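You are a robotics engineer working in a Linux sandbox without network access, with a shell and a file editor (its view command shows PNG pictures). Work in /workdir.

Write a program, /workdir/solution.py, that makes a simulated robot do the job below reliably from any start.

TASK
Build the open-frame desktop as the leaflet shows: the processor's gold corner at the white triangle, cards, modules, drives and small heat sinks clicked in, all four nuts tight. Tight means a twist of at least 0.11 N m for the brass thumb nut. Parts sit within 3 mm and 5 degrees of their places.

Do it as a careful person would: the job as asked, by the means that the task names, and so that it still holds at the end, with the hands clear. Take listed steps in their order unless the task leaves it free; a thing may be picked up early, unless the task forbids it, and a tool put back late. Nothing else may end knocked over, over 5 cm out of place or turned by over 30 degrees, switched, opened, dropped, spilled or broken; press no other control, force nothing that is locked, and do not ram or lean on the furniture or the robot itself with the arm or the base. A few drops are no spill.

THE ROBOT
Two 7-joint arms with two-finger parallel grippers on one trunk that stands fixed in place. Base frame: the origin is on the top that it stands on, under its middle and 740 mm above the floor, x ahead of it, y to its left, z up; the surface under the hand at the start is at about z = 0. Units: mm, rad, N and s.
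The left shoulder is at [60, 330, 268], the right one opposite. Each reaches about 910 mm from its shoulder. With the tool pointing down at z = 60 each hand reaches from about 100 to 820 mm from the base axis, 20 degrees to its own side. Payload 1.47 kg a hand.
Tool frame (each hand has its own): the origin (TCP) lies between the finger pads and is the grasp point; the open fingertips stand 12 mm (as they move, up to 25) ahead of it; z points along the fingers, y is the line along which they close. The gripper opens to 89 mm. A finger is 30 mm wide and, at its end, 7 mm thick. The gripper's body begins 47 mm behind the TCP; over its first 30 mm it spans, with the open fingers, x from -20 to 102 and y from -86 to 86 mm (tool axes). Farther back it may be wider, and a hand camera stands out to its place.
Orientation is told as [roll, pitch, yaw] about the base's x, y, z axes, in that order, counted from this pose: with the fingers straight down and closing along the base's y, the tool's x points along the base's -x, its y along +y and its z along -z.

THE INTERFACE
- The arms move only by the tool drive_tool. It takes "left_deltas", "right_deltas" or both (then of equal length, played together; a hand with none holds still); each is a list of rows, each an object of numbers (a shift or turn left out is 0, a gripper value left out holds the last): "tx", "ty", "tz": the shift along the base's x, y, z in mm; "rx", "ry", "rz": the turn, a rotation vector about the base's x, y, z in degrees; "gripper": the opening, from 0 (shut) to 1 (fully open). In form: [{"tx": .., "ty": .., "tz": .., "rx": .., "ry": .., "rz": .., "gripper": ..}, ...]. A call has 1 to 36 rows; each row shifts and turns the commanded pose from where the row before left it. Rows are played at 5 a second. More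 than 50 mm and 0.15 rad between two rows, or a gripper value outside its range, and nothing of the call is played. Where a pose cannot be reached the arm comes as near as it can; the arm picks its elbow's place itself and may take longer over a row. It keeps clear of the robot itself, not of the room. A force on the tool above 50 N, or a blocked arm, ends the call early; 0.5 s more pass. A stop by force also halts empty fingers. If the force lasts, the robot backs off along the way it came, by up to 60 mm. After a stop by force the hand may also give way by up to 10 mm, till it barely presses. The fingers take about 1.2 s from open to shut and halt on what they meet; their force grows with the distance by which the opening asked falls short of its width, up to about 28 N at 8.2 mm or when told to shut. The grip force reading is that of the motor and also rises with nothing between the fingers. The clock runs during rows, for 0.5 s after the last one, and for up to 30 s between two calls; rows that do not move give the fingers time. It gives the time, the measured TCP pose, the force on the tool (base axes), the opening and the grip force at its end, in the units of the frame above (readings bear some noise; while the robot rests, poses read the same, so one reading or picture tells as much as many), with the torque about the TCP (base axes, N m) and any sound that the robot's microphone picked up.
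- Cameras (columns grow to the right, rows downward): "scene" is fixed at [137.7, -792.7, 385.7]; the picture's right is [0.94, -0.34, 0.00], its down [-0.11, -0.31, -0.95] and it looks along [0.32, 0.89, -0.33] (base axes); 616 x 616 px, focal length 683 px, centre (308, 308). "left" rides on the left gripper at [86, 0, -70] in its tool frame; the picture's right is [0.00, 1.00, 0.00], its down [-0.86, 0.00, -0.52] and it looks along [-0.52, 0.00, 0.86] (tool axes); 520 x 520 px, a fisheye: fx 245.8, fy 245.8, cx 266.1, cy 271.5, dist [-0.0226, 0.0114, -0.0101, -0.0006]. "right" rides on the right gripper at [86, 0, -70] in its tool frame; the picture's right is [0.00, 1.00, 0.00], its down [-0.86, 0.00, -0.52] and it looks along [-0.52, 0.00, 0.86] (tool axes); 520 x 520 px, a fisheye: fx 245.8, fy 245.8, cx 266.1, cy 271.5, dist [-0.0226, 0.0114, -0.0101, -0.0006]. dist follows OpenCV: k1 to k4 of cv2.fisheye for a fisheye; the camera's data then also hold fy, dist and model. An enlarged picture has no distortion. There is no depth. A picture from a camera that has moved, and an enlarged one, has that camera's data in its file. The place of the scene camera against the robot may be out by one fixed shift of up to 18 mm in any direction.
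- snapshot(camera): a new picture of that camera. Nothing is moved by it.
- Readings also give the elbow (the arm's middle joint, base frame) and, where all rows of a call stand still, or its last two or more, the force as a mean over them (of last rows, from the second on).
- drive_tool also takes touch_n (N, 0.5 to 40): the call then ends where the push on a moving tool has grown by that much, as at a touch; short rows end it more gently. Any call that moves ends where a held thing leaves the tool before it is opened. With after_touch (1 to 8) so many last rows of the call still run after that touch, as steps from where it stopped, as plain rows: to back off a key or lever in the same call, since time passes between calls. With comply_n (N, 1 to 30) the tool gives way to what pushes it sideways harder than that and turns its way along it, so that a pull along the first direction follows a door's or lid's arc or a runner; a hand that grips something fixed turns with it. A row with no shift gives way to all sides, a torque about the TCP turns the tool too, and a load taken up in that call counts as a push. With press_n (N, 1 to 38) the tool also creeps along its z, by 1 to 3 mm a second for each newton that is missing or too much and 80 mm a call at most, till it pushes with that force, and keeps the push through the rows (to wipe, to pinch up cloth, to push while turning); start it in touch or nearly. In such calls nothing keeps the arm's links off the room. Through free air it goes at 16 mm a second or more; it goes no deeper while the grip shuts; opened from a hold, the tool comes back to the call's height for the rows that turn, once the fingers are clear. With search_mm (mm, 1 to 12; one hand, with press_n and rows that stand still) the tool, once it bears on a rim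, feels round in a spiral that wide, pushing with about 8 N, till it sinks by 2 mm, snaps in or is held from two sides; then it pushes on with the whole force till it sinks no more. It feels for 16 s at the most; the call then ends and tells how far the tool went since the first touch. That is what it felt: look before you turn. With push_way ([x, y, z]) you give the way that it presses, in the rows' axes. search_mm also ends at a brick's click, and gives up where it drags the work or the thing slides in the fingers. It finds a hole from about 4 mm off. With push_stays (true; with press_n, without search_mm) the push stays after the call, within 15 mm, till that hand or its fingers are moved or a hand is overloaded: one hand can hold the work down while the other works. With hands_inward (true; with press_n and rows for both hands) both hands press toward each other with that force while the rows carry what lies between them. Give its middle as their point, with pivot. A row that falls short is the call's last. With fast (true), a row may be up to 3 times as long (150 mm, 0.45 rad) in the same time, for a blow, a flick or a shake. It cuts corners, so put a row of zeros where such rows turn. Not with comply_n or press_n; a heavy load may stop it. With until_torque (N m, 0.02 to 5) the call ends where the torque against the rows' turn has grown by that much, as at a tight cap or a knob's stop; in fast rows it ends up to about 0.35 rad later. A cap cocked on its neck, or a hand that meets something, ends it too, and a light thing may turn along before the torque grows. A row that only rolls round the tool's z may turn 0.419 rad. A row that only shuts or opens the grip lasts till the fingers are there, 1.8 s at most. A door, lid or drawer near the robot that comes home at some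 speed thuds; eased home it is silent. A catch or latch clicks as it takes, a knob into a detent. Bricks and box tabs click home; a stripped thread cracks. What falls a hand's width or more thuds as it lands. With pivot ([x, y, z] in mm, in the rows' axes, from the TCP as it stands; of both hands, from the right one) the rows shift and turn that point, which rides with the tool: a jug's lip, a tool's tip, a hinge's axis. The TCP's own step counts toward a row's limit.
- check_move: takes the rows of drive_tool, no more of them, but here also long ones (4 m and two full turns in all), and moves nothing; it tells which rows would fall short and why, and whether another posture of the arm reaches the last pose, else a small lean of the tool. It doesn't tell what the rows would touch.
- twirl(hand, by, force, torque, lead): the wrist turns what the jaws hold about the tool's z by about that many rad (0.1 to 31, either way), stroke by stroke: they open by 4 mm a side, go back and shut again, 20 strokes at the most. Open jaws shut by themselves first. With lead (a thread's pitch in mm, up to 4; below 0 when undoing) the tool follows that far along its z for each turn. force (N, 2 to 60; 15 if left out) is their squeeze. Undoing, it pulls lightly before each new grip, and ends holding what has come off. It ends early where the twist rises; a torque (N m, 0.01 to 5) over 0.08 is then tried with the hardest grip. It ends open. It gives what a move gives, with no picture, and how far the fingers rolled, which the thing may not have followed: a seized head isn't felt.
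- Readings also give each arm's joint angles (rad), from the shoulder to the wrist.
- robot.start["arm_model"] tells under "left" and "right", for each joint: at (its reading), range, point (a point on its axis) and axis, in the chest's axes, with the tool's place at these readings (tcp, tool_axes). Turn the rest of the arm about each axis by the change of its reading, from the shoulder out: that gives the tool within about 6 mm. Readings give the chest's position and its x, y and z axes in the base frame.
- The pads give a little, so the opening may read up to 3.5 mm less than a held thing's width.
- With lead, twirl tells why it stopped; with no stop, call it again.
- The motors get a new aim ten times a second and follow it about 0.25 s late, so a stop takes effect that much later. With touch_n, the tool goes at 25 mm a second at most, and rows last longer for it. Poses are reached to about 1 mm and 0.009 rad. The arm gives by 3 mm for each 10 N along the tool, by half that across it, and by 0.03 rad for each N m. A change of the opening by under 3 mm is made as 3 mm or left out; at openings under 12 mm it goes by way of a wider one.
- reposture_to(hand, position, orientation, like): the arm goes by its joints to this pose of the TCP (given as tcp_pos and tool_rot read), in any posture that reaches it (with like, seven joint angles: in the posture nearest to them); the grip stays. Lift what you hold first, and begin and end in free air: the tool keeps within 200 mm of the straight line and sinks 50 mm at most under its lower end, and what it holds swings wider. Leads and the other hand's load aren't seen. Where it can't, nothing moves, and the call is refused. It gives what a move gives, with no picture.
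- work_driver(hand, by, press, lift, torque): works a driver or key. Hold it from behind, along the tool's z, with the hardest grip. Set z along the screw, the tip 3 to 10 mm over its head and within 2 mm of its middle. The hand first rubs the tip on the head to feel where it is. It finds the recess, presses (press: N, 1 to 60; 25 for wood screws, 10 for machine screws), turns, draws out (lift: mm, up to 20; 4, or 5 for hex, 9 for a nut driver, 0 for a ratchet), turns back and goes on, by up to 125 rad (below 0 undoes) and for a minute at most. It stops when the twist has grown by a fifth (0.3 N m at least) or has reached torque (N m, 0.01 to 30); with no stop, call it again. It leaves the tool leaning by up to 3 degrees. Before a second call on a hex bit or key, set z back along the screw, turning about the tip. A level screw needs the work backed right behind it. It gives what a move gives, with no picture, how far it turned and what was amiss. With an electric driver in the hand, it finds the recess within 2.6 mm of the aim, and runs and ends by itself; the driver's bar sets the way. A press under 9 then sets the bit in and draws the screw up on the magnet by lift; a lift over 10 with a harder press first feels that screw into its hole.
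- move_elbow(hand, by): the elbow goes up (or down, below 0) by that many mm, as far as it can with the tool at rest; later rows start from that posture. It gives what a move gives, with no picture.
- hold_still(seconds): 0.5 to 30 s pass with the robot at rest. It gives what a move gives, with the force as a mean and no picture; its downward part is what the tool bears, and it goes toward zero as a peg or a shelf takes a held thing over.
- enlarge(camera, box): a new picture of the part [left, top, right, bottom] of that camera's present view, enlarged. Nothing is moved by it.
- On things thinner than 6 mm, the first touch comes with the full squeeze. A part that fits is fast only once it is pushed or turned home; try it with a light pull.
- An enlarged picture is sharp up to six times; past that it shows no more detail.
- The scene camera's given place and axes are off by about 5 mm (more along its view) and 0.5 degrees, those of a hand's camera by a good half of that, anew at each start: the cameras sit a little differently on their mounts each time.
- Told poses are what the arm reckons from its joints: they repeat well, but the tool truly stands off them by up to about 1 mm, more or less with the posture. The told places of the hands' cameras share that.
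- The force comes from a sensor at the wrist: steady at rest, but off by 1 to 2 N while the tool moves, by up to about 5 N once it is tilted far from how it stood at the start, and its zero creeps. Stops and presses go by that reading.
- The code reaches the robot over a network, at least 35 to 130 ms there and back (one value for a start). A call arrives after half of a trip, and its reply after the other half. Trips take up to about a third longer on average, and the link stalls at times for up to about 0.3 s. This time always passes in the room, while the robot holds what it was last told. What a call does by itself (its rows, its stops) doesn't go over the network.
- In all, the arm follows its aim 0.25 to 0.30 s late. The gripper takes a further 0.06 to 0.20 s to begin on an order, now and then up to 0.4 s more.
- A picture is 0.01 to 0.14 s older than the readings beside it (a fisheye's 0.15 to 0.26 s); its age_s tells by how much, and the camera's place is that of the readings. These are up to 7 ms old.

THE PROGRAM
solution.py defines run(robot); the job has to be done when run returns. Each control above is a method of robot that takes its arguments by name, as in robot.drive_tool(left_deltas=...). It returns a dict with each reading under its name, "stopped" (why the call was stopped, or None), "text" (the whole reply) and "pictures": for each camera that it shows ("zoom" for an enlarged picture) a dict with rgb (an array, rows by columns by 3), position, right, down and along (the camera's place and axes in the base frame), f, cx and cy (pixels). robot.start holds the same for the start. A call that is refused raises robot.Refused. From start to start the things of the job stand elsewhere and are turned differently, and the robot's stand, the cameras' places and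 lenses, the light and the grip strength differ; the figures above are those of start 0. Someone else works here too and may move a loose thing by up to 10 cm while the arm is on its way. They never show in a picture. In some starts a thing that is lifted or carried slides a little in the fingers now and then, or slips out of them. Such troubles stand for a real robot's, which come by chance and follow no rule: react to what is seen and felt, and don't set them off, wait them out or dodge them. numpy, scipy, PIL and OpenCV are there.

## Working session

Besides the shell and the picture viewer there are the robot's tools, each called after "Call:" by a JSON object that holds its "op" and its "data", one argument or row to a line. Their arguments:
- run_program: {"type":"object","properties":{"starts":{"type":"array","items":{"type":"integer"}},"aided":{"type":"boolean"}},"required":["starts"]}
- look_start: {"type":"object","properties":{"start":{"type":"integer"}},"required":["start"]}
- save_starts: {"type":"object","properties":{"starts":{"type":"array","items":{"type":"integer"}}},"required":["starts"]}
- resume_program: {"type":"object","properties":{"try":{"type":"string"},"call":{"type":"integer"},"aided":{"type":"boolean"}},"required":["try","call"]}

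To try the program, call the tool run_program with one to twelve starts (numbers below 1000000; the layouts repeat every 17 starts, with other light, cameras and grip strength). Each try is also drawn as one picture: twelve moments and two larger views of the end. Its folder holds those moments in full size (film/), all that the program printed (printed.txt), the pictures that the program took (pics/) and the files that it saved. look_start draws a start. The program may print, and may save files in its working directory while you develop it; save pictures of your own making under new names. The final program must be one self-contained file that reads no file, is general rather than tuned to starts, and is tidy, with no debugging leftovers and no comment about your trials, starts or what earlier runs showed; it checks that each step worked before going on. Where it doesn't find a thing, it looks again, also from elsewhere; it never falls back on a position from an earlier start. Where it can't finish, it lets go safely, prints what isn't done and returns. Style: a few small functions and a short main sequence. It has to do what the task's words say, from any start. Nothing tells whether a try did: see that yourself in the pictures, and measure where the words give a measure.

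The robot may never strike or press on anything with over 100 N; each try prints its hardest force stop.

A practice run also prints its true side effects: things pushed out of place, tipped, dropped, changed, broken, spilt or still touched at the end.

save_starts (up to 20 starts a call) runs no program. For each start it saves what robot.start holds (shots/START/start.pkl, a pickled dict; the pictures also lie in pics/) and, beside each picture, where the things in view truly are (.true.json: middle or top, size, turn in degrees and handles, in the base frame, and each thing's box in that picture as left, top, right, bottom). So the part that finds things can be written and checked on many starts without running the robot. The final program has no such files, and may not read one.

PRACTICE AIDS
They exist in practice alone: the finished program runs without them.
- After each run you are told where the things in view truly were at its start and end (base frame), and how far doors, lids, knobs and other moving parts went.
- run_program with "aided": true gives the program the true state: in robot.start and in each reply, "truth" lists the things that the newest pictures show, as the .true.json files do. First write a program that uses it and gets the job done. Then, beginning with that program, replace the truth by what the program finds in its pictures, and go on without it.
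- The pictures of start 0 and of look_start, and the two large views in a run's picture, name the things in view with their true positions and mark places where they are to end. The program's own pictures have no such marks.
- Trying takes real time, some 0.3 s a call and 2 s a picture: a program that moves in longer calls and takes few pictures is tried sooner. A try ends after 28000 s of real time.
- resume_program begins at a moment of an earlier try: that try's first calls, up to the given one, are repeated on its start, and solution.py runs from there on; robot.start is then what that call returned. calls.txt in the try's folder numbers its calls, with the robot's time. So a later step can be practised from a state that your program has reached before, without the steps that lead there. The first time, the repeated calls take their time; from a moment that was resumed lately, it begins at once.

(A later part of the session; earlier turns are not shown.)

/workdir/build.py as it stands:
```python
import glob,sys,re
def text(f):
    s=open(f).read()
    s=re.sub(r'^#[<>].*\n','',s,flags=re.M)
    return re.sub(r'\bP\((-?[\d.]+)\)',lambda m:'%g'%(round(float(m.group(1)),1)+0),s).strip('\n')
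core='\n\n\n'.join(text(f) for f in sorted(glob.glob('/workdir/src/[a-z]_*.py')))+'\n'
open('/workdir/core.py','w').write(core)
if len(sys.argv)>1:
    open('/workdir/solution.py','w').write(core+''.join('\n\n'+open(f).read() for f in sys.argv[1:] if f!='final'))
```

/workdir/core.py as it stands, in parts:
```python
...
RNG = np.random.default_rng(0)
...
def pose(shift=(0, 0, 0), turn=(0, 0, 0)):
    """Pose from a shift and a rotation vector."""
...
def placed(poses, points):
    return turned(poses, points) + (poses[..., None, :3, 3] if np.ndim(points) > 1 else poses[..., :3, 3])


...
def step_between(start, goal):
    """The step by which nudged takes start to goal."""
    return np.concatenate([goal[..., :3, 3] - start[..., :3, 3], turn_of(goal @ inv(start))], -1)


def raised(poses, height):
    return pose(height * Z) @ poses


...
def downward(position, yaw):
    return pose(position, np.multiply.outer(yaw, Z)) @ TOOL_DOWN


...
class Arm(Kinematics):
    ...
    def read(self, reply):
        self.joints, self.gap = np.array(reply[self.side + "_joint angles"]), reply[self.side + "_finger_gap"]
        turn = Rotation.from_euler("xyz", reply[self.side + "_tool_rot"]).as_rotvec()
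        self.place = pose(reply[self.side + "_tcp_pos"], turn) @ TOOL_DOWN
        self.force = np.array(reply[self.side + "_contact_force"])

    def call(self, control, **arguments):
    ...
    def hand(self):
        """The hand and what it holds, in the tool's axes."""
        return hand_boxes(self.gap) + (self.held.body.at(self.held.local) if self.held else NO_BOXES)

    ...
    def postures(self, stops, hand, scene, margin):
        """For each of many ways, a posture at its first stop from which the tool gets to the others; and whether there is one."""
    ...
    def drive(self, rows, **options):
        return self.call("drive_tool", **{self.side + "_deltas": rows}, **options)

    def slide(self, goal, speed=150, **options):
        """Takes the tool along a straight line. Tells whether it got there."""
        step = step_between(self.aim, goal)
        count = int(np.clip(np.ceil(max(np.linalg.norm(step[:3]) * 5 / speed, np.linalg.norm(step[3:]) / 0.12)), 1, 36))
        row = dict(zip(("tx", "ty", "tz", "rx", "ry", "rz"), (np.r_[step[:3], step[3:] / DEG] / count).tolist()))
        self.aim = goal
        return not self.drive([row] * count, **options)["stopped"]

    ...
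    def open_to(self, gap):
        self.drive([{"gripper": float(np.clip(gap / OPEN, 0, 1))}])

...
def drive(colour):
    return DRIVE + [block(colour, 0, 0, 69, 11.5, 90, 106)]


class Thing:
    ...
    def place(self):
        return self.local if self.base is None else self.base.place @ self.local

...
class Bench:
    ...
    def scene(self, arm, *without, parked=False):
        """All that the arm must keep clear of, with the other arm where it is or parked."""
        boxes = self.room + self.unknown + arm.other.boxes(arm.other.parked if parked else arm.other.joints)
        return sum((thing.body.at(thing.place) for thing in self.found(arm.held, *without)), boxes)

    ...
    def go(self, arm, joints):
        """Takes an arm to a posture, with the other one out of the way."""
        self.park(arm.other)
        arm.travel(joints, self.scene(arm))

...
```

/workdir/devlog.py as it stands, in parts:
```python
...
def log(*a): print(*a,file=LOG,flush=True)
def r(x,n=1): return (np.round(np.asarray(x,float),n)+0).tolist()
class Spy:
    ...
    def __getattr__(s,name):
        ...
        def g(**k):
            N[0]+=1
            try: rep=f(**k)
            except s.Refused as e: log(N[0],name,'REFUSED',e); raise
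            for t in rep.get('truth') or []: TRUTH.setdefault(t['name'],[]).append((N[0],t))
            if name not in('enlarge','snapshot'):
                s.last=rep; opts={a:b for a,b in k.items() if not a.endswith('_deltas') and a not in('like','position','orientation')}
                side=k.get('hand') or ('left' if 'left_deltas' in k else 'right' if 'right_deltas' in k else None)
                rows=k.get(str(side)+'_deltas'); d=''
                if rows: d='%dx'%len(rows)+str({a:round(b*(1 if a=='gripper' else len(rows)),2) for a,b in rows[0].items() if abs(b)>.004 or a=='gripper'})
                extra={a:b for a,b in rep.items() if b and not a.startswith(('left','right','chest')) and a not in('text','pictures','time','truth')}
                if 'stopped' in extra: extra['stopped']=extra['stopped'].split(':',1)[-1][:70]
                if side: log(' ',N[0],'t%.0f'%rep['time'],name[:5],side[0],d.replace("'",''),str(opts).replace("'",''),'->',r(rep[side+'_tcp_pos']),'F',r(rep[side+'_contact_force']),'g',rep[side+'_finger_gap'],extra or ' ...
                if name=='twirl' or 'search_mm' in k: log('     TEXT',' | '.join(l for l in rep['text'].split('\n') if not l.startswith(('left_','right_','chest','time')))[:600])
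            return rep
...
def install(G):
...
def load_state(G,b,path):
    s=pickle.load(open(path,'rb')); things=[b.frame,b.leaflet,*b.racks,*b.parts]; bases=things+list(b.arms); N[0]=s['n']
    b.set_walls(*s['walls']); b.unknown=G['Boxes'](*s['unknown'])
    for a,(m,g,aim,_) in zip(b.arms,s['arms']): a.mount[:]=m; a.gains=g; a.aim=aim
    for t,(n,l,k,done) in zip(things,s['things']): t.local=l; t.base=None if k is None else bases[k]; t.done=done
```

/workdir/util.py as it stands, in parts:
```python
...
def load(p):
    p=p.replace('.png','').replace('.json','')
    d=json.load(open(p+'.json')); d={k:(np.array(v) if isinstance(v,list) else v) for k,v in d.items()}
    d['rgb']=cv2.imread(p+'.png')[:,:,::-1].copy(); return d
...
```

View /workdir/start0/pics/000_scene.png

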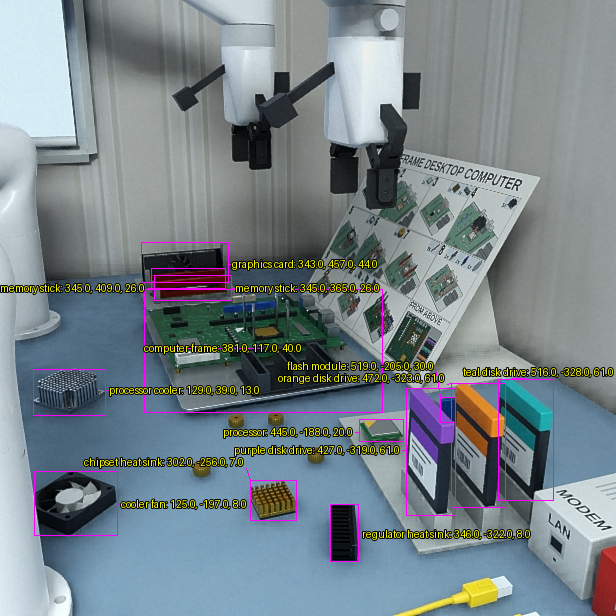

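```bash
cd /workdir; ls runs; ls shots | head -30; grep -v repos runs/012_start2/dev.txt | sed -n '/=====/,$p' | cut -c1-210 | head -120; cat ov.py; python3 -c "
import json;d=json.load(open('shots/2/pics/000_scene.true.json')) if __import__('os').path.exists('shots/2/pics/000_scene.true.json') else None
print(type(d));
for t in (d['things'] if isinstance(d,dict) else d): print({k:v for k,v in t.items() if k!='box'})" | cut -c1-260
```

```text
002_start1
003_start0
004_start0
005_start0
006_start0
007_start0
008_start1
009_start0
009_start10
010_start1
010_start2
010_start3
010_start4
010_start6
010_start7
010_start8
010_start9
011_start11
011_start12
011_start13
011_start14
011_start15
011_start16
011_start5
012_start10
012_start2
0
1
10
11
12
13
14
15
16
2
3
4
5
6
7
8
9
===== processor
STATE 0 call 100 real 198
search processor r20 q0.57 at [448.1, -174.8, 19.4] up [0.0, 0.01, 1.0] err [-0.9, 0.2, -0.6] (0.1s)
choose processor right [(30.6, [0.0, 0.0, 27.0], [0.0, 0.0, -1.0], 1.5)] (0.0s)
  108 t188 drive r 1x{gripper: 0.43} {} -> [475.6, -139.1, 196.0] F [0.3, 0.4, -0.4] g 39.2 {"right joints allow a turn about the tool's z of": [2.443, -3.665]}
  fit take #111 q0.54 d [0.22, 0.15, -0.3] [0.1, 0.1, -0.1] f1476
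  112 t193 drive r 3x{tx: 0.91, ty: 0.15, tz: -46.67, rx: 0.08, ry: 0.15, rz: -0.07} {} -> [447.9, -174.2, 61.6] F [0.1, 0.1, -0.1] g 39.2 {"right joints allow a turn about the tool's z of": [2.793, -3.316]}
  113 t194 drive r 1x{tx: -0.03, ty: -0.58, tz: 0.16, rx: 0.09, rz: 0.17} {} -> [447.9, -174.3, 62.1] F [-0.2, 0.0, -0.1] g 39.2 {"right joints allow a turn about the tool's z of": [2.793, -3.316]}
  114 t195 drive r 1x{tx: -0.03, ty: -0.48, tz: -0.34, rx: 0.07, ry: 0.12, rz: 0.17} {} -> [448.0, -175.5, 62.1] F [-0.3, 0.2, 0.1] g 39.2 {"right joints allow a turn about the tool's z of": [2.793, -3.316]}
  115 t196 drive r 1x{tx: -0.13, ty: 0.72, tz: -0.34, rx: 0.07, ry: 0.12, rz: -0.35} {} -> [448.1, -174.3, 60.9] F [0.0, 0.4, 0.1] g 39.2 {"right joints allow a turn about the tool's z of": [2.793, -3.316]}
  116 t197 drive r 1x{tx: 0.39, ty: 0.38, tz: -18.09, rx: -0.23, ry: -0.24, rz: 0.01} {touch_n: 5} -> [448.4, -174.6, 43.3] F [0.1, 0.6, -0.2] g 39.2 {"right joints allow a turn about the tool's z of": [3.491, 
  117 t198 drive r 1x{tx: -0.35, ty: -0.13, tz: -0.17, rx: 0.09, rz: 0.17} {touch_n: 5} -> [448.3, -174.5, 43.2] F [0.2, 0.5, 0.2] g 39.2 {"right joints allow a turn about the tool's z of": [2.967, -3.491]}
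  118 t199 drive r 1x{tx: -0.25, ty: -0.23, tz: -0.07, rx: 0.07, ry: 0.12, rz: 0.17} {touch_n: 5} -> [447.2, -174.9, 43.2] F [0.1, 0.6, -0.2] g 39.2 {"right joints allow a turn about the tool's z of": [2.967, -
  119 t200 drive r 1x{tx: 0.85, ty: 0.17, tz: -0.07, rx: 0.07, ry: 0.12, rz: -0.29} {touch_n: 5} -> [448.3, -174.1, 43.5] F [0.1, 0.3, 0.0] g 39.2 {"right joints allow a turn about the tool's z of": [2.967, -3.
  120 t201 drive r 1x{gripper: 0.0} {} -> [449.1, -174.1, 44.3] F [0.4, 0.3, 2.5] g 31.3 {"right joints allow a turn about the tool's z of": [2.967, -3.491]}
  121 t202 drive r 4x{tx: 0.8, ty: 0.82, tz: 16.46, rx: 0.19, ry: -0.19, rz: -0.22} {} -> [449.3, -174.0, 59.2] F [-0.2, 0.3, -0.1] g 31.3 {"right joints allow a turn about the tool's z of": [2.793, -3.316]}
  122 t204 drive r 3x{tz: 45.0} {} -> [449.6, -173.9, 104.3] F [-0.1, 0.4, 0.1] g 31.3 {"right joints allow a turn about the tool's z of": [2.793, -3.316]}
  fit check_hold #124 q0.36 d [-0.94, -0.53, 1.85] [0.3, 0.2, -0.2] f1214
choose processor right [(32.3, [0.0, 1.0, 28.0], [0.01, 0.0, -1.0], 0.0)] (0.0s)
  fit check_hold #128 q0.22 d [-0.61, -0.08, 0.79] [-0.2, 0.0, -0.1] f1239
  fit check_frame #130 q0.22 d [-0.7, -0.22, 0.13] [0.1, 0.1, 0.0] f454
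  131 t214 drive r 2x{ty: -0.41, tz: -33.14, rx: 0.23, ry: 0.17, rz: -0.07} {touch_n: 4} -> [401.1, 142.7, 63.0] F [0.1, 0.6, -0.2] g 31.3 {"right joints allow a turn about the tool's z of": [2.618, -4.538]}
  132 t215 drive r 1x{tx: -0.39, ty: -0.05, tz: -0.38, rx: -0.13, ry: -0.16, rz: 0.21} {touch_n: 4} -> [400.4, 142.8, 62.8] F [-0.1, 0.3, -0.1] g 31.3 {"right joints allow a turn about the tool's z of": [2.618,
  133 t216 drive r 1x{tx: 0.31, ty: -0.15, tz: -0.18, rx: 0.39, ry: 0.07, rz: -0.31} {touch_n: 4} -> [400.7, 142.3, 62.5] F [0.2, 0.3, -0.6] g 31.3 {"right joints allow a turn about the tool's z of": [2.618, -4
  134 t216 drive r 1x{tx: 0.01, ty: 0.35, tz: 0.12, rx: -0.01, ry: -0.16, rz: 0.21} {touch_n: 4} -> [400.4, 143.4, 62.2] F [0.1, 0.1, -0.7] g 31.3 {"right joints allow a turn about the tool's z of": [2.618, -4.
  fit check_hold #136 q0.21 d [0.02, -0.3, -0.4] [0.4, -0.5, 0.2] f1252
  fit check_frame #138 q0.19 d [-0.01, 0.34, 0.25] [0.1, 0.1, 0.0] f357
  139 t220 drive r 1x{tx: -0.16, ty: 0.03, tz: -3.21, rx: -0.59, ry: -0.19, rz: 0.07} {touch_n: 4} -> [400.7, 143.7, 59.0] F [0.0, 0.1, -0.5] g 31.3 {"right joints allow a turn about the tool's z of": [2.618, -
  140 t221 drive r 1x{tx: -0.22, ty: -0.85, tz: -0.03, rx: -0.05, ry: 0.15, rz: -0.12} {touch_n: 4} -> [400.1, 142.2, 58.9] F [-0.2, 0.1, -0.5] g 31.3 {"right joints allow a turn about the tool's z of": [2.618,
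  141 t222 drive r 1x{tx: 0.38, ty: 0.65, tz: 0.07, rx: -0.17, ry: 0.1, rz: -0.12} {touch_n: 4} -> [401.0, 142.7, 58.8] F [-0.1, 0.2, -0.6] g 31.3 {"right joints allow a turn about the tool's z of": [2.618, -4.
  142 t223 drive r 1x{tx: -0.52, ty: 0.15, tz: 0.17, rx: 0.06, ry: -0.42, rz: 0.4} {touch_n: 4} -> [399.6, 143.3, 59.7] F [0.0, 0.2, -0.4] g 31.3 {"right joints allow a turn about the tool's z of": [2.618, -4.5
  143 t224 drive r 1x{tx: 0.37, ty: 0.05, tz: -10.71, rx: 0.16, ry: 0.17, rz: -0.16} {touch_n: 3} -> [400.5, 143.4, 53.4] F [-0.4, -0.1, 0.9] g 31.3 {'stopped': "stopped in row 1 (right hand): the force on the 
HEIGHT touch [0.04, 0.63, 0.93]
  144 t226 drive r 5x{} {press_n: 4, push_way: [0, 0, -1]} -> [400.5, 143.4, 53.3] F [-1.3, -1.4, 4.2] g 31.3 {"right joints allow a turn about the tool's z of": [2.618, -4.538]}
HEIGHT 4 [0.04, 0.63, 0.83]
  145 t227 drive r 5x{} {press_n: 10, push_way: [0, 0, -1]} -> [400.5, 143.4, 53.3] F [-3.7, -4.3, 9.8] g 30.8 {"right joints allow a turn about the tool's z of": [2.618, -4.538]}
HEIGHT 10 [-0.01, 0.66, 0.83]
  146 t229 drive r 5x{} {press_n: 20, push_way: [0, 0, -1]} -> [400.5, 143.3, 53.2] F [-7.9, -9.8, 19.2] g 30.8 {"right joints allow a turn about the tool's z of": [2.618, -4.538]}
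HEIGHT 20 [-0.01, 0.74, 0.74]
  147 t230 drive r 5x{} {press_n: 30, push_way: [0, 0, -1]} -> [400.5, 143.3, 53.2] F [-11.9, -12.3, 29.2] g 30.8 {"right joints allow a turn about the tool's z of": [2.618, -4.538]}
HEIGHT 30 [-0.01, 0.8, 0.74]
  fit check_hold #149 q0.18 d [-0.09, 0.18, 0.19] [0.0, 0.1, 0.1] f1249
HEIGHT seen [0.01, 0.62, 0.55]
  150 t234 drive r 1x{gripper: 0.44} {} -> [400.5, 143.0, 53.1] F [0.0, 0.3, 0.0] g 38.9 {"right joints allow a turn about the tool's z of": [2.618, -4.538]}
  151 t236 drive r 4x{tx: 0.13, ty: -0.56, tz: 64.9, ry: 0.11} {} -> [400.0, 142.5, 102.8] F [0.2, 0.2, -0.4] g 38.9 {"right joints allow a turn about the tool's z of": [2.618, -4.538]}
  fit standing #153 q0.19 d [-0.07, -0.37, -0.52] [-1.3, -3.3, 0.2] f1333
STANDING [0.1, 0.2, 0.0, -0.6, -3.3, 0.0]
===== chipset heat sink
STATE 1 call 153 real 292
search chipset heat sink r20 q0.56 at [116.4, -241.8, 6.9] up [0.0, 0.0, 1.0] err [-0.6, 0.2, -0.1] (1.1s)
choose chipset heat sink right [(34.0, [0.0, -6.0, 34.0], [0.0, 0.5, -0.87], 2.4)] (0.3s)
  160 t248 drive r 1x{gripper: 0.47} {} -> [82.9, -119.4, 138.6] F [-0.2, -0.1, -1.5] g 42.1 {"right joints allow a turn about the tool's z of": [0.873, -2.618]}
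  fit take #163 q0.42 d [-0.7, -0.77, -0.95] [0.0, 0.1, 0.0] f1462
  164 t254 drive r 4x{tx: -12.21, ty: -21.05, tz: -41.44, rx: -0.03, ry: 0.07} {} -> [122.9, -229.8, 49.0] F [0.2, 0.2, -1.0] g 42.1 {"right joints allow a turn about the tool's z of": [3.316, -4.014]}
  165 t255 drive r 1x{tx: 0.49, ty: 0.61, tz: -0.33, rx: 0.08, ry: 0.2, rz: -0.21} {} -> [124.0, -228.4, 48.0] F [0.1, 0.2, -1.2] g 42.1 {"right joints allow a turn about the tool's z of": [3.316, -4.014]}
  166 t256 drive r 1x{tx: -0.61, ty: -0.79, tz: 0.67, rx: 0.15, ry: -0.25, rz: 0.28} {} -> [123.4, -229.1, 48.6] F [0.5, 0.4, -1.1] g 42.1 {"right joints allow a turn about the tool's z of": [3.316, -2.793]}
  167 t256 drive r 1x{tx: -0.01, ty: -0.09, tz: 0.07, rx: -0.17, ry: -0.0, rz: -0.04} {} -> [123.5, -229.0, 48.6] F [0.3, 0.2, -1.0] g 42.1 {"right joints allow a turn about the tool's z of": [3.316, -2.793]}
  168 t258 drive r 1x{tx: -4.4, ty: -7.67, tz: -16.2, rx: -0.06, ry: 0.05, rz: -0.03} {touch_n: 5} -> [118.7, -237.0, 32.8] F [0.3, 0.4, -0.8] g 42.1 {"right joints allow a turn about the tool's z of": [0.698, 
  169 t259 drive r 1x{gripper: 0.0} {} -> [118.7, -237.0, 32.9] F [0.2, 0.4, -0.5] g 34.0 {"right joints allow a turn about the tool's z of": [1.047, -1.222]}
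  170 t261 drive r 4x{tx: -0.15, ty: 0.13, tz: 15.04, rx: 0.17, rz: -0.02} {} -> [118.6, -237.5, 47.8] F [0.1, 0.5, -1.3] g 34.0 {"right joints allow a turn about the tool's z of": [0.524, -0.698]}
  171 t262 drive r 3x{tz: 45.0} {} -> [118.1, -237.7, 93.6] F [0.2, 0.2, -1.3] g 34.0 {"right joints allow a turn about the tool's z of": [0.524, -0.698]}
  fit check_hold #173 q0.29 d [-0.25, -0.57, 0.13] [0.1, -0.1, 0.4] f1237
choose chipset heat sink right [(35.0, [-1.0, -7.0, 34.0], [0.0, 0.5, -0.87], 0.0)] (0.0s)
  fit check_hold #176 q0.23 d [-0.65, 0.03, 0.46] [0.0, 0.0, 0.0] f1244
  fit check_frame #178 q0.15 d [0.12, -0.17, 0.48] [-0.1, 0.1, 0.2] f121
  179 t271 drive r 2x{tx: 0.92, ty: -0.42, tz: -33.34, rx: -0.08, ry: 0.03, rz: 0.2} {touch_n: 4} -> [293.0, 143.8, 66.0] F [0.7, 0.5, 0.0] g 34.0 {"right joints allow a turn about the tool's z of": [2.443, -4.
  180 t272 drive r 1x{tx: 0.54, ty: -0.01, tz: 0.02, rx: 0.03, ry: 0.05, rz: 0.35} {touch_n: 4} -> [294.1, 144.3, 65.7] F [0.7, 0.6, 0.1] g 34.0 {"right joints allow a turn about the tool's z of": [2.443, -4.53
  181 t272 drive r 1x{tx: -0.56, ty: -0.51, tz: 0.32, rx: -0.02, ry: 0.05, rz: -0.14} {touch_n: 4} -> [293.5, 143.2, 66.9] F [0.6, 0.7, 0.1] g 34.0 {"right joints allow a turn about the tool's z of": [2.443, -4
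  182 t273 drive r 1x{tx: 0.04, ty: 0.59, tz: -0.88, rx: -0.02, ry: 0.05, rz: -0.14} {touch_n: 4} -> [293.1, 144.0, 65.6] F [0.7, 0.7, 0.1] g 34.0 {"right joints allow a turn about the tool's z of": [2.443, -4.
  fit check_hold #184 q0.32 d [-0.03, 0.12, 0.45] [0.0, 0.0, 0.0] f1254
  fit check_frame #186 q0.11 d [-1.1, -0.09, -0.08] [0.0, -0.1, -0.3] f121
  187 t277 drive r 1x{tx: -0.88, ty: 0.35, tz: -2.78, ry: -0.22, rz: -0.37} {touch_n: 4} -> [293.0, 144.7, 62.9] F [0.6, 0.3, -0.3] g 34.0 {"right joints allow a turn about the tool's z of": [2.443, -4.538]}
  188 t278 drive r 1x{tx: -0.33, ty: -0.49, tz: -0.18, rx: -0.04, ry: -0.01, rz: 0.08} {touch_n: 4} -> [292.9, 144.7, 62.7] F [0.6, 0.4, 0.0] g 34.0 {"right joints allow a turn about the tool's z of": [2.443, -
  189 t279 drive r 1x{tx: -0.23, ty: -0.49, tz: 0.02, rx: -0.04, ry: -0.01, rz: 0.08} {touch_n: 4} -> [292.2, 143.3, 62.6] F [0.6, 0.4, 0.0] g 34.0 {"right joints allow a turn about the tool's z of": [2.443, -4
  190 t279 drive r 1x{tx: 0.47, ty: 0.91, tz: 0.12, rx: -0.04, ry: -0.01, rz: 0.08} {touch_n: 4} -> [292.8, 144.7, 62.7] F [0.7, 0.4, -0.3] g 34.0 {"right joints allow a turn about the tool's z of": [2.443, -4.
  191 t281 drive r 1x{tx: 0.09, ty: 0.06, tz: -9.45, rx: 0.12, ry: 0.04, rz: -0.25} {touch_n: 3} -> [292.7, 144.6, 55.9] F [0.4, -0.3, 0.7] g 34.0 {'stopped': "stopped in row 1 (right hand): the force on the to
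HEIGHT touch [0.02, 0.36, -1.32]
  192 t282 drive r 5x{} {press_n: 4, push_way: [0, 0, -1]} -> [292.7, 144.6, 55.9] F [-0.2, -1.0, 3.2] g 34.0 {"right joints allow a turn about the tool's z of": [2.443, -4.538]}
HEIGHT 4 [0.02, 0.36, -1.32]
  193 t284 drive r 5x{} {press_n: 10, push_way: [0, 0, -1]} -> [292.7, 144.7, 55.8] F [-1.5, -3.9, 9.5] g 34.0 {"right joints allow a turn about the tool's z of": [2.443, -4.538]}
HEIGHT 10 [-0.05, 0.46, -1.4]
  194 t286 drive r 5x{} {press_n: 20, push_way: [0, 0, -1]} -> [292.9, 144.8, 55.7] F [-3.7, -8.4, 20.3] g 34.0 {"right joints allow a turn about the tool's z of": [2.618, -4.538]}
HEIGHT 20 [0.09, 0.51, -1.49]
  195 t287 drive r 5x{} {press_n: 30, push_way: [0, 0, -1]} -> [293.5, 144.8, 53.7] F [-4.4, -11.1, 28.7] g 34.0 {"right joints allow a turn about the tool's z of": [2.618, -4.538]}
HEIGHT 30 [0.62, 0.44, -3.47]
  fit check_hold #197 q0.29 d [-3.81, -0.03, 0.91] [-0.2, -0.4, -0.4] f1255
HEIGHT seen [-3.19, 0.46, -2.33]
  198 t291 drive r 1x{gripper: 0.47} {} -> [293.3, 144.6, 53.9] F [0.6, 0.5, -0.1] g 42.1 {"right joints allow a turn about the tool's z of": [2.443, -4.538]}
  199 t292 drive r 4x{tx: 32.6, ty: -0.02, tz: 56.32, ry: -0.11} {} -> [325.6, 144.0, 96.8] F [0.4, 0.7, 0.1] g 42.1 {"right joints allow a turn about the tool's z of": [2.443, -4.538]}
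  fit standing #201 q0.18 d [0.48, 1.69, -0.37] [0.2, -0.3, -0.5] f1397
STANDING [-2.7, 2.2, -2.7, 0.0, 0.5, -0.1]
===== regulator heat sink
STATE 2 call 201 real 361
search regulator heat sink r20 q0.66 at [366.2, -345.3, 7.9] up [0.0, 1.0, 0.0] err [-0.8, 0.7, -0.1] (1.2s)
choose regulator heat sink right [(22.0, [0.0, 23.0, 11.0], [0.0, -1.0, 0.0], 1.0), (56.0, [0.0, 0.0, 29.0], [0.0, 0.0, -1.0], 5.3)] (1.7s)
  209 t306 drive r 1x{gripper: 0.34} {} -> [473.3, -395.2, 146.2] F [0.9, 1.0, 0.7] g 30.0 {"right joints allow a turn about the tool's z of": [0.698, -6.283]}
  fit take #213 q0.66 d [-0.31, -0.01, -1.94] [0.0, 0.0, 0.1] f1183
  214 t313 drive r 3x{tx: -0.25, ty: 0.03, tz: -47.16, rx: -0.02, ry: 0.03, rz: 0.12} {} -> [366.2, -345.2, 48.5] F [0.0, 0.6, 0.1] g 30.0 {"right joints allow a turn about the tool's z of": [2.618, -3.665]}
  215 t314 drive r 1x{tx: -0.31, ty: -0.16, tz: 0.18, rx: -0.04, ry: -0.32, rz: 0.23} {} -> [366.1, -345.3, 48.7] F [0.2, 0.4, 0.2] g 30.0 {"right joints allow a turn about the tool's z of": [2.618, -3.665]}
  216 t315 drive r 1x{tx: -0.21, ty: -0.06, tz: -0.02, rx: -0.19, ry: 0.18, rz: -0.23} {} -> [365.4, -345.5, 49.1] F [-0.1, 0.2, -0.2] g 30.0 {"right joints allow a turn about the tool's z of": [2.618, -4.363]}
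  217 t316 drive r 1x{tx: 0.49, ty: 0.14, tz: -0.42, rx: 0.29, ry: 0.42, rz: -0.23} {} -> [365.7, -345.5, 48.9] F [0.1, 0.4, 0.0] g 30.0 {"right joints allow a turn about the tool's z of": [2.618, -3.665]}
  218 t317 drive r 1x{tx: 0.04, ty: 0.07, tz: -19.54, rx: -0.06, ry: -0.28, rz: 0.23} {touch_n: 5} -> [365.5, -345.4, 28.8] F [0.2, 0.4, -0.1] g 30.0 {"right joints allow a turn about the tool's z of": [2.618, 
  219 t318 drive r 1x{tx: 0.39, ty: 0.05, tz: 0.1, rx: 0.02, ry: -0.22, rz: 0.23} {touch_n: 5} -> [366.2, -345.2, 28.9] F [0.0, 0.5, 0.0] g 30.0 {"right joints allow a turn about the tool's z of": [2.618, -3.66
  220 t319 drive r 1x{tx: -0.31, ty: -0.15, rx: -0.16, ry: 0.23, rz: -0.23} {touch_n: 5} -> [366.2, -345.2, 28.9] F [0.1, 0.3, -0.1] g 30.0 {"right joints allow a turn about the tool's z of": [2.618, -3.665]}
  221 t320 drive r 1x{tx: -0.31, ty: -0.15, rx: -0.16, ry: 0.23, rz: -0.23} {touch_n: 5} -> [366.2, -345.0, 29.3] F [0.3, 0.9, -0.1] g 30.0 {"right joints allow a turn about the tool's z of": [2.618, -3.665]}
  222 t321 drive r 1x{gripper: 0.0} {} -> [365.8, -345.0, 28.9] F [0.3, 0.5, 0.2] g 21.6 {"right joints allow a turn about the tool's z of": [2.618, -3.665]}
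  223 t322 drive r 3x{tx: 0.12, ty: 0.6, tz: 14.89, rx: -0.21, ry: -0.04, rz: -0.06} {} -> [365.7, -344.8, 44.3] F [0.2, 0.3, -0.2] g 21.6 {"right joints allow a turn about the tool's z of": [2.618, -3.665]}
  224 t324 drive r 3x{tz: 45.0} {} -> [365.6, -345.0, 89.2] F [0.2, 0.5, -0.2] g 21.6 {"right joints allow a turn about the tool's z of": [3.316, -4.363]}
  fit check_hold #226 q0.47 d [-0.12, -0.05, -0.25] [-1.0, -0.2, 0.2] f992
choose regulator heat sink right [(22.6, [0.0, 23.0, 11.0], [0.0, -1.0, 0.02], 0.0), (56.0, [0.0, 0.0, 29.0], [0.0, 0.0, -1.0], 4.3)] (0.1s)
  fit check_hold #229 q0.35 d [-0.01, -0.44, -0.02] [-0.1, 0.0, 0.0] f984
  230 t330 drive l 1x{gripper: 0.72} {} -> [254.6, 329.8, 325.1] F [-0.2, -0.4, -0.3] g 64.0 {"left joints allow a turn about the tool's z of": [5.236, -5.061]}
  fit take #234 q0.39 d [1.5, -3.11, 1.88] [-0.5, -0.3, 0.3] f1083
  235 t337 drive l 3x{tx: 6.38, ty: -46.96, tz: -5.39, rx: -0.75, ry: -0.34, rz: 0.18} {} -> [351.7, -21.8, 155.5] F [-0.3, -1.5, -1.1] g 64.0 {"left joints allow a turn about the tool's z of": [3.316, -2.618]}
  236 t338 drive l 1x{tx: 0.22, ty: 1.06, tz: 0.23, rx: 0.07, ry: -0.02, rz: 0.05} {} -> [352.6, -19.7, 156.5] F [0.3, -2.0, -0.3] g 64.0 {"left joints allow a turn about the tool's z of": [3.316, -2.618]}
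  237 t338 drive l 1x{tx: -0.68, ty: -1.04, tz: -0.77, rx: 0.04, ry: 0.06, rz: 0.12} {} -> [351.9, -20.7, 155.3] F [-0.1, -2.0, -0.6] g 64.0 {"left joints allow a turn about the tool's z of": [3.316, -2.618]}
  238 t339 drive l 1x{tx: 0.02, ty: -0.04, tz: 0.43, rx: -0.06, ry: -0.02, rz: 0.06} {} -> [352.1, -21.4, 155.0] F [0.2, -1.9, -0.4] g 64.0 {"left joints allow a turn about the tool's z of": [3.316, -2.618]}
  239 t341 drive l 1x{tx: 2.72, ty: -19.43, tz: -2.69, rx: -0.05, ry: -0.02, rz: -0.23} {touch_n: 5} -> [354.0, -40.8, 153.1] F [0.1, -1.9, -0.5] g 64.0 {"left joints allow a turn about the tool's z of": [3.316
  240 t342 drive l 1x{tx: 0.19, ty: 0.61, tz: -0.17, rx: 0.05, ry: 0.04, rz: 0.06} {touch_n: 5} -> [354.8, -39.3, 153.0] F [-0.2, -1.9, -0.4] g 64.0 {"left joints allow a turn about the tool's z of": [3.316, -2
  241 t342 drive l 1x{tx: -0.61, ty: -0.89, tz: -0.07, rx: 0.04, ry: 0.05, rz: 0.06} {touch_n: 5} -> [354.0, -40.8, 152.9] F [0.2, -2.0, -0.3] g 64.0 {"left joints allow a turn about the tool's z of": [3.316, -
import sys,glob,cv2
from util import *
ims=[]
for a in sys.argv[2:]:
    run,ns=a.split(':')
    for n in ns.split(','):
        f=glob.glob(f'runs/{run}/ov/{int(n):04d}_*.jpg')[0]; im=cv2.imread(f)[:,:,::-1].copy(); cv2.putText(im,f.split('/')[-1][:-4],(3,14),0,.5,(255,255,0)); ims.append(im)
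save('v/a.png',tile(ims,int(sys.argv[1])))
<class 'dict'>
{'name': 'computer frame', 'centre': [375.0, 140.0, 40.0], 'size': [350.0, 260.0, 80.0], 'yaw': -90.0, 'tilt': 0, 'foot_top_z': [0.0, 80.0]}
{'name': 'processor', 'centre': [449.0, -175.0, 20.0], 'size': [38.0, 38.0, 5.0], 'yaw': -84.0, 'tilt': 0, 'foot_top_z': [18.0, 23.0]}
{'name': 'processor cooler', 'centre': [323.0, -92.0, 13.0], 'size': [60.0, 60.0, 26.0], 'yaw': 160.0, 'tilt': 0, 'foot_top_z': [0.0, 26.0]}
{'name': 'cooler fan', 'centre': [309.0, -223.0, 8.0], 'size': [60.0, 60.0, 15.0], 'yaw': -89.0, 'tilt': 0, 'foot_top_z': [0.0, 15.0]}
{'name': 'network card', 'centre': [256.0, 507.0, 44.0], 'size': [18.0, 113.0, 72.0], 'yaw': -101.0, 'tilt': 1, 'foot_top_z': [8.0, 80.0]}
{'name': 'graphics card', 'centre': [353.0, 459.0, 11.0], 'size': [18.0, 149.0, 72.0], 'yaw': 16.0, 'tilt': 93, 'foot_top_z': [-3.0, 25.0]}
{'name': 'memory stick', 'centre': [224.0, 417.0, 26.0], 'size': [7.0, 133.0, 36.0], 'yaw': -101.0, 'tilt': 0, 'foot_top_z': [8.0, 44.0]}
{'name': 'memory stick', 'centre': [216.0, 373.0, 26.0], 'size': [7.0, 133.0, 36.0], 'yaw': -101.0, 'tilt': 0, 'foot_top_z': [8.0, 44.0]}
{'name': 'teal disk drive', 'centre': [548.0, -297.0, 61.0], 'size': [70.0, 12.0, 106.0], 'yaw': -84.0, 'tilt': 0, 'foot_top_z': [8.0, 114.0]}
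{'name': 'orange disk drive', 'centre': [503.0, -302.0, 61.0], 'size': [70.0, 12.0, 106.0], 'yaw': -84.0, 'tilt': 0, 'foot_top_z': [8.0, 114.0]}
{'name': 'purple disk drive', 'centre': [459.0, -307.0, 61.0], 'size': [70.0, 12.0, 106.0], 'yaw': -84.0, 'tilt': 0, 'foot_top_z': [8.0, 114.0]}
{'name': 'power module', 'centre': [525.0, -222.0, 29.0], 'size': [13.0, 52.0, 42.0], 'yaw': -84.0, 'tilt': 0, 'foot_top_z': [8.0, 50.0]}
{'name': 'flash module', 'centre': [525.0, -177.0, 30.0], 'size': [7.0, 23.0, 44.0], 'yaw': -84.0, 'tilt': 0, 'foot_top_z': [8.0, 52.0]}
{'name': 'coin cell', 'centre': [519.0, -133.0, 18.0], 'size': [3.0, 20.0, 20.0], 'yaw': -84.0, 'tilt': 6, 'foot_top_z': [7.0, 29.0]}
{'name': 'chipset heat sink', 'centre': [117.0, -242.0, 7.0], 'size': [34.0, 34.0, 14.0], 'yaw': -120.0, 'tilt': 0, 'foot_top_z': [0.0, 14.0]}
{'name': 'regulator heat sink', 'centre': [367.0, -346.0, 8.0], 'size': [56.0, 16.0, 22.0], 'yaw': 148.0, 'tilt': 90, 'foot_top_z': [0.0, 16.0]}
```

```bash
cd /workdir; grep -v repos runs/012_start2/dev.txt | sed -n '/=====/,$p' | sed 's/{"[a-z]* joints allow[^}]*}//' | cut -c1-230 | tail -n +128 | grep -v '1x{tx: [-0-9.]*, ty: [-0-9.]*, tz: -\?0\.' | cut -c1-220 | head -80; cat runs/012_start2/printed.txt | head -20; ls runs/012_start2
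```

```text
  fit check_frame #255 q0.26 d [1.83, -0.48, -0.71] [0.1, 0.0, -0.3] f455
  256 t361 drive l 2x{tx: 1.91, ty: -0.65, tz: -34.99, rx: 0.22, ry: 0.5, rz: -0.41} {touch_n: 4} -> [455.5, 142.6, 58.6] F [-0.2, -0.4, -0.4] g 55.9 
  fit check_hold #261 q0.17 d [0.01, -0.21, 0.21] [0.2, 0.0, 0.1] f771
  fit check_frame #263 q0.15 d [0.1, 0.01, -0.18] [0.0, 0.0, 0.0] f352
  264 t368 drive l 1x{tx: 0.71, ty: -0.7, tz: -3.71, rx: -0.04, ry: 0.1, rz: 0.14} {touch_n: 4} -> [455.4, 141.8, 55.2] F [0.0, -0.3, -0.2] g 55.9 
  268 t372 drive l 1x{tx: 0.98, ty: -0.33, tz: -9.64, rx: -0.22, ry: -0.06, rz: -0.08} {touch_n: 3} -> [455.4, 142.6, 49.4] F [-0.4, -0.4, 0.4] g 55.9 {'stopped': "stopped in row 1 (left hand): the force on the tool chan
HEIGHT touch [0.5, 0.29, -0.41]
  269 t373 drive l 5x{} {press_n: 4, push_way: [0, 0, -1]} -> [455.4, 142.5, 49.3] F [-0.8, -0.1, 2.6] g 55.9 
HEIGHT 4 [0.5, 0.19, -0.51]
  270 t375 drive l 5x{} {press_n: 10, push_way: [0, 0, -1]} -> [455.4, 142.4, 49.2] F [-4.3, 1.6, 9.3] g 55.9 
HEIGHT 10 [0.47, 0.14, -0.61]
  271 t376 drive l 5x{} {press_n: 20, push_way: [0, 0, -1]} -> [455.4, 142.2, 49.1] F [-9.4, 3.4, 20.5] g 55.9 
HEIGHT 20 [0.47, -0.06, -0.71]
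  272 t378 drive l 5x{} {press_n: 30, push_way: [0, 0, -1]} -> [456.4, 142.5, 44.2] F [-12.5, 6.4, 31.2] g 55.9 
HEIGHT 30 [1.5, 0.24, -5.61]
  fit check_hold #274 q0.08 d [-0.27, -0.01, -2.26] [-0.2, 3.5, 0.2] f774
FAILED the regulator heat sink has slipped
STATE end call 274 real 460
calls.txt
dev.txt
film
film.png
ov
pics
printed.txt
solution.py
state_0.pkl
state_1.pkl
state_2.pkl
state_end.pkl
state_survey.pkl
```

```bash
cd /workdir; for d in runs/011_* runs/012_*; do echo $d $(stat -c %y $d/solution.py | cut -c12-19) $(ls -tr $d/pics | head -1 | xargs -I{} stat -c %y $d/pics/{} | cut -c12-19) $(stat -c %y $d/calls.txt | cut -c12-19) $(wc -l < $d/calls.txt); done; grep -n "heard" runs/012_start2/dev.txt | sed 's/{"[a-z]* joints allow[^]]*]//' | cut -c1-250; ls -l --time-style=full-iso runs/012_start2/ov/*.jpg runs/012_start10/ov/*.jpg | awk '{print $7,$9}' | sed -n '1p;5p;20p;24p;28p;40p'; nproc; df -h /workdir | tail -1
```

```text
runs/011_start11 23:24:06 00:00:00 00:00:00 135
runs/011_start12 23:23:54 00:00:00 00:00:00 129
runs/011_start13 23:24:05 00:00:00 00:00:00 136
runs/011_start14 23:23:54 00:00:00 00:00:00 133
runs/011_start15 23:23:55 00:00:00 00:00:00 136
runs/011_start16 23:23:54 00:00:00 00:00:00 137
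runs/011_start5 23:24:04 00:00:00 00:00:00 143
runs/012_start10 00:08:21 00:00:00 00:00:00 145
runs/012_start2 00:08:21 00:00:00 00:00:00 274
245:  272 t378 drive l 5x{} {press_n: 30, push_way: [0, 0, -1]} -> [456.4, 142.5, 44.2] F [-12.5, 6.4, 31.2] g 55.9 , 'heard': 'snap'}
00:12:13.247771388 runs/012_start10/ov/0107_take.jpg
00:12:40.962745416 runs/012_start10/ov/0132_check_hold.jpg
00:13:56.273136045 runs/012_start2/ov/0184_check_hold.jpg
00:14:42.143641973 runs/012_start2/ov/0213_take.jpg
00:15:23.590695472 runs/012_start2/ov/0247_check_hold.jpg
2
/dev/vda        252G  3.0G   79G   4% /
```

```bash
cd /workdir; cat >> devlog.py <<'EOF'
def resume(G,robot,run,tag):
    s=int(run.split('start')[1]); st=pickle.load(open(f'/workdir/shots/{s%17}/start.pkl','rb')) if not os.path.exists(f'/workdir/runs/{run}/start.pkl') else pickle.load(open(f'/workdir/runs/{run}/start.pkl','rb'))
    now=robot.start; robot.start=st; b=G['Bench'](robot); pickle.dump(st,open('start.pkl','wb'))
    rep=robot._r.hold_still(seconds=0.5) 
    for a in b.arms: a.read(rep)
    load_state(G,b,f'/workdir/runs/{run}/state_{tag}.pkl'); N[0]+=1
    return b
EOF
cat > exp.py <<'EOF'
import sys; sys.path.insert(0,'/workdir')
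import devlog, traceback
from devlog import log, r
def run(robot):
    devlog.install(globals()); robot=devlog.Spy(robot)
    bench=devlog.resume(globals(),robot,'012_start2','survey')
    arm=bench.arms[1]
    spot=placed(bench.frame.place,np.array([131,-90,10.]))
    for tool in (downward(spot+60*Z,0.3),downward(placed(bench.frame.place,np.array([0,-60,100.])),1.6)):
        j,ok=arm.postures([tool[None]],arm.hand(),bench.scene(arm,parked=True),5); bench.go(arm,j[0])
        def e(tag): log('ERR',tag,r(step_between(arm.aim,arm.place)*[1,1,1,57.3,57.3,57.3],2))
        e('arrive'); arm.call('hold_still',seconds=1); e('still')
        for k in range(3):
            arm.slide(raised(tool,20),speed=50); e('up'); arm.slide(tool,speed=25); e('down')
        arm.slide(raised(tool,20),speed=50); e('up'); arm.slide(tool,speed=10); e('down slow')
        arm.slide(raised(tool,20),speed=50); e('up'); arm.slide(tool,touch_n=4); e('down touch')
        arm.slide(raised(tool,-5),touch_n=4); e('down touch more')
        arm.drive([{'tx':0}]*5); e('zeros')
        for ax in (0,1):
            for d in (.2,.2,.2,.2,.2,-.2,-.2,-.2,-.2,-.2,1,-1,2,-2):
                arm.slide(pose(d*np.eye(3)[ax])@arm.aim); e('ax%d %.1f'%(ax,d))
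        for k in range(4):
            arm.slide(raised(pose(RNG.normal(size=3)*[1,1,0])@tool,-5),speed=4); e('slow random')
    arm.open_to(0)
    tool=downward(spot+40*Z,0.3)
    j,ok=arm.postures([tool[None]],arm.hand(),bench.scene(arm,parked=True),5); bench.go(arm,j[0])
    for opts in ({},{'comply_n':1},{'comply_n':3}):
        arm.slide(raised(tool,-30),touch_n=3); log('TOUCH',r(arm.place[:3,3]))
        for f in (15,38):
            arm.drive([{'tz':0}]*8,press_n=f,push_way=[0,0,-1],**opts); e('press')
        arm.call('hold_still',seconds=0.5)
        arm.slide(tool)
    arm.slide(raised(tool,-30),touch_n=3); arm.slide(raised(tool,-35),touch_n=40); arm.call('hold_still',seconds=0.5); arm.slide(tool)
    arm.slide(raised(tool,-30),touch_n=3); arm.slide(raised(tool,-35),touch_n=40,comply_n=2); arm.call('hold_still',seconds=0.5); arm.slide(tool)
EOF
python3 - <<'EOF'
s=open('/workdir/devlog.py').read()
s=s.replace("if b and not a.startswith(('left','right','chest'))","if b and 'joints allow' not in a and not a.startswith(('left','right','chest'))")
open('/workdir/devlog.py','w').write(s)
EOF
python3 build.py exp.py; sed -n 98,102p runs/012_start2/calls.txt | cut -c1-150
```

```text
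98 145.0 s reposture_to
99 146.1 s hold_still
100 146.2 s enlarge
101 179.6 s reposture_to
102 181.5 s reposture_to
```

Call:
{"op": "resume_program", "data": {
  "try": "012_start2",
  "call": 100,
  "aided": true
}}

```text
start 2: the program ran to its end; ended at 297 s after 120 calls; force stops 2, the hardest at 50 N; side effects: none; picture: runs/013_start2/film.png
truly, at the start (base frame, mm): computer frame middle [375.0, 140.0, 40.0], turned -90.0 degrees; processor middle [449.0, -175.0, 20.0], turned -84.0 degrees; processor cooler middle [323.0, -92.0, 13.0], turned 160.0 degrees; cooler fan middle [309.0, -223.0, 8.0], turned -89.0 degrees; network card middle [256.0, 507.0, 44.0], turned -101.0 degrees; graphics card middle [353.0, 459.0, 11.0], turned 16.0 degrees; memory stick middle [224.0, 417.0, 26.0], turned -101.0 degrees; memory stick middle [216.0, 373.0, 26.0], turned -101.0 degrees; teal disk drive middle [548.0, -297.0, 61.0], turned -84.0 degrees; orange disk drive middle [503.0, -302.0, 61.0], turned -84.0 degrees; purple disk drive middle [459.0, -307.0, 61.0], turned -84.0 degrees; power module middle [525.0, -222.0, 29.0], turned -84.0 degrees; flash module middle [525.0, -177.0, 30.0], turned -84.0 degrees; coin cell middle [519.0, -133.0, 18.0], turned -84.0 degrees; chipset heat sink middle [117.0, -242.0, 7.0], turned -120.0 degrees; regulator heat sink middle [367.0, -346.0, 8.0], turned 148.0 degrees
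truly, at the end (base frame, mm): computer frame middle [375.0, 140.0, 40.0], turned -90.0 degrees; processor middle [449.0, -175.0, 20.0], turned -84.0 degrees; processor cooler middle [323.0, -92.0, 13.0], turned 160.0 degrees; cooler fan middle [309.0, -223.0, 8.0], turned -89.0 degrees; network card middle [256.0, 507.0, 44.0], turned -101.0 degrees; graphics card middle [353.0, 459.0, 11.0], turned 16.0 degrees; memory stick middle [224.0, 417.0, 26.0], turned -101.0 degrees; memory stick middle [216.0, 373.0, 26.0], turned -101.0 degrees; teal disk drive middle [548.0, -297.0, 61.0], turned -84.0 degrees; orange disk drive middle [503.0, -302.0, 61.0], turned -84.0 degrees; purple disk drive middle [459.0, -307.0, 61.0], turned -84.0 degrees; power module middle [525.0, -222.0, 29.0], turned -84.0 degrees; flash module middle [525.0, -177.0, 30.0], turned -84.0 degrees; coin cell middle [519.0, -133.0, 18.0], turned -84.0 degrees; chipset heat sink middle [117.0, -242.0, 7.0], turned -120.0 degrees; regulator heat sink middle [367.0, -346.0, 8.0], turned 148.0 degrees
```

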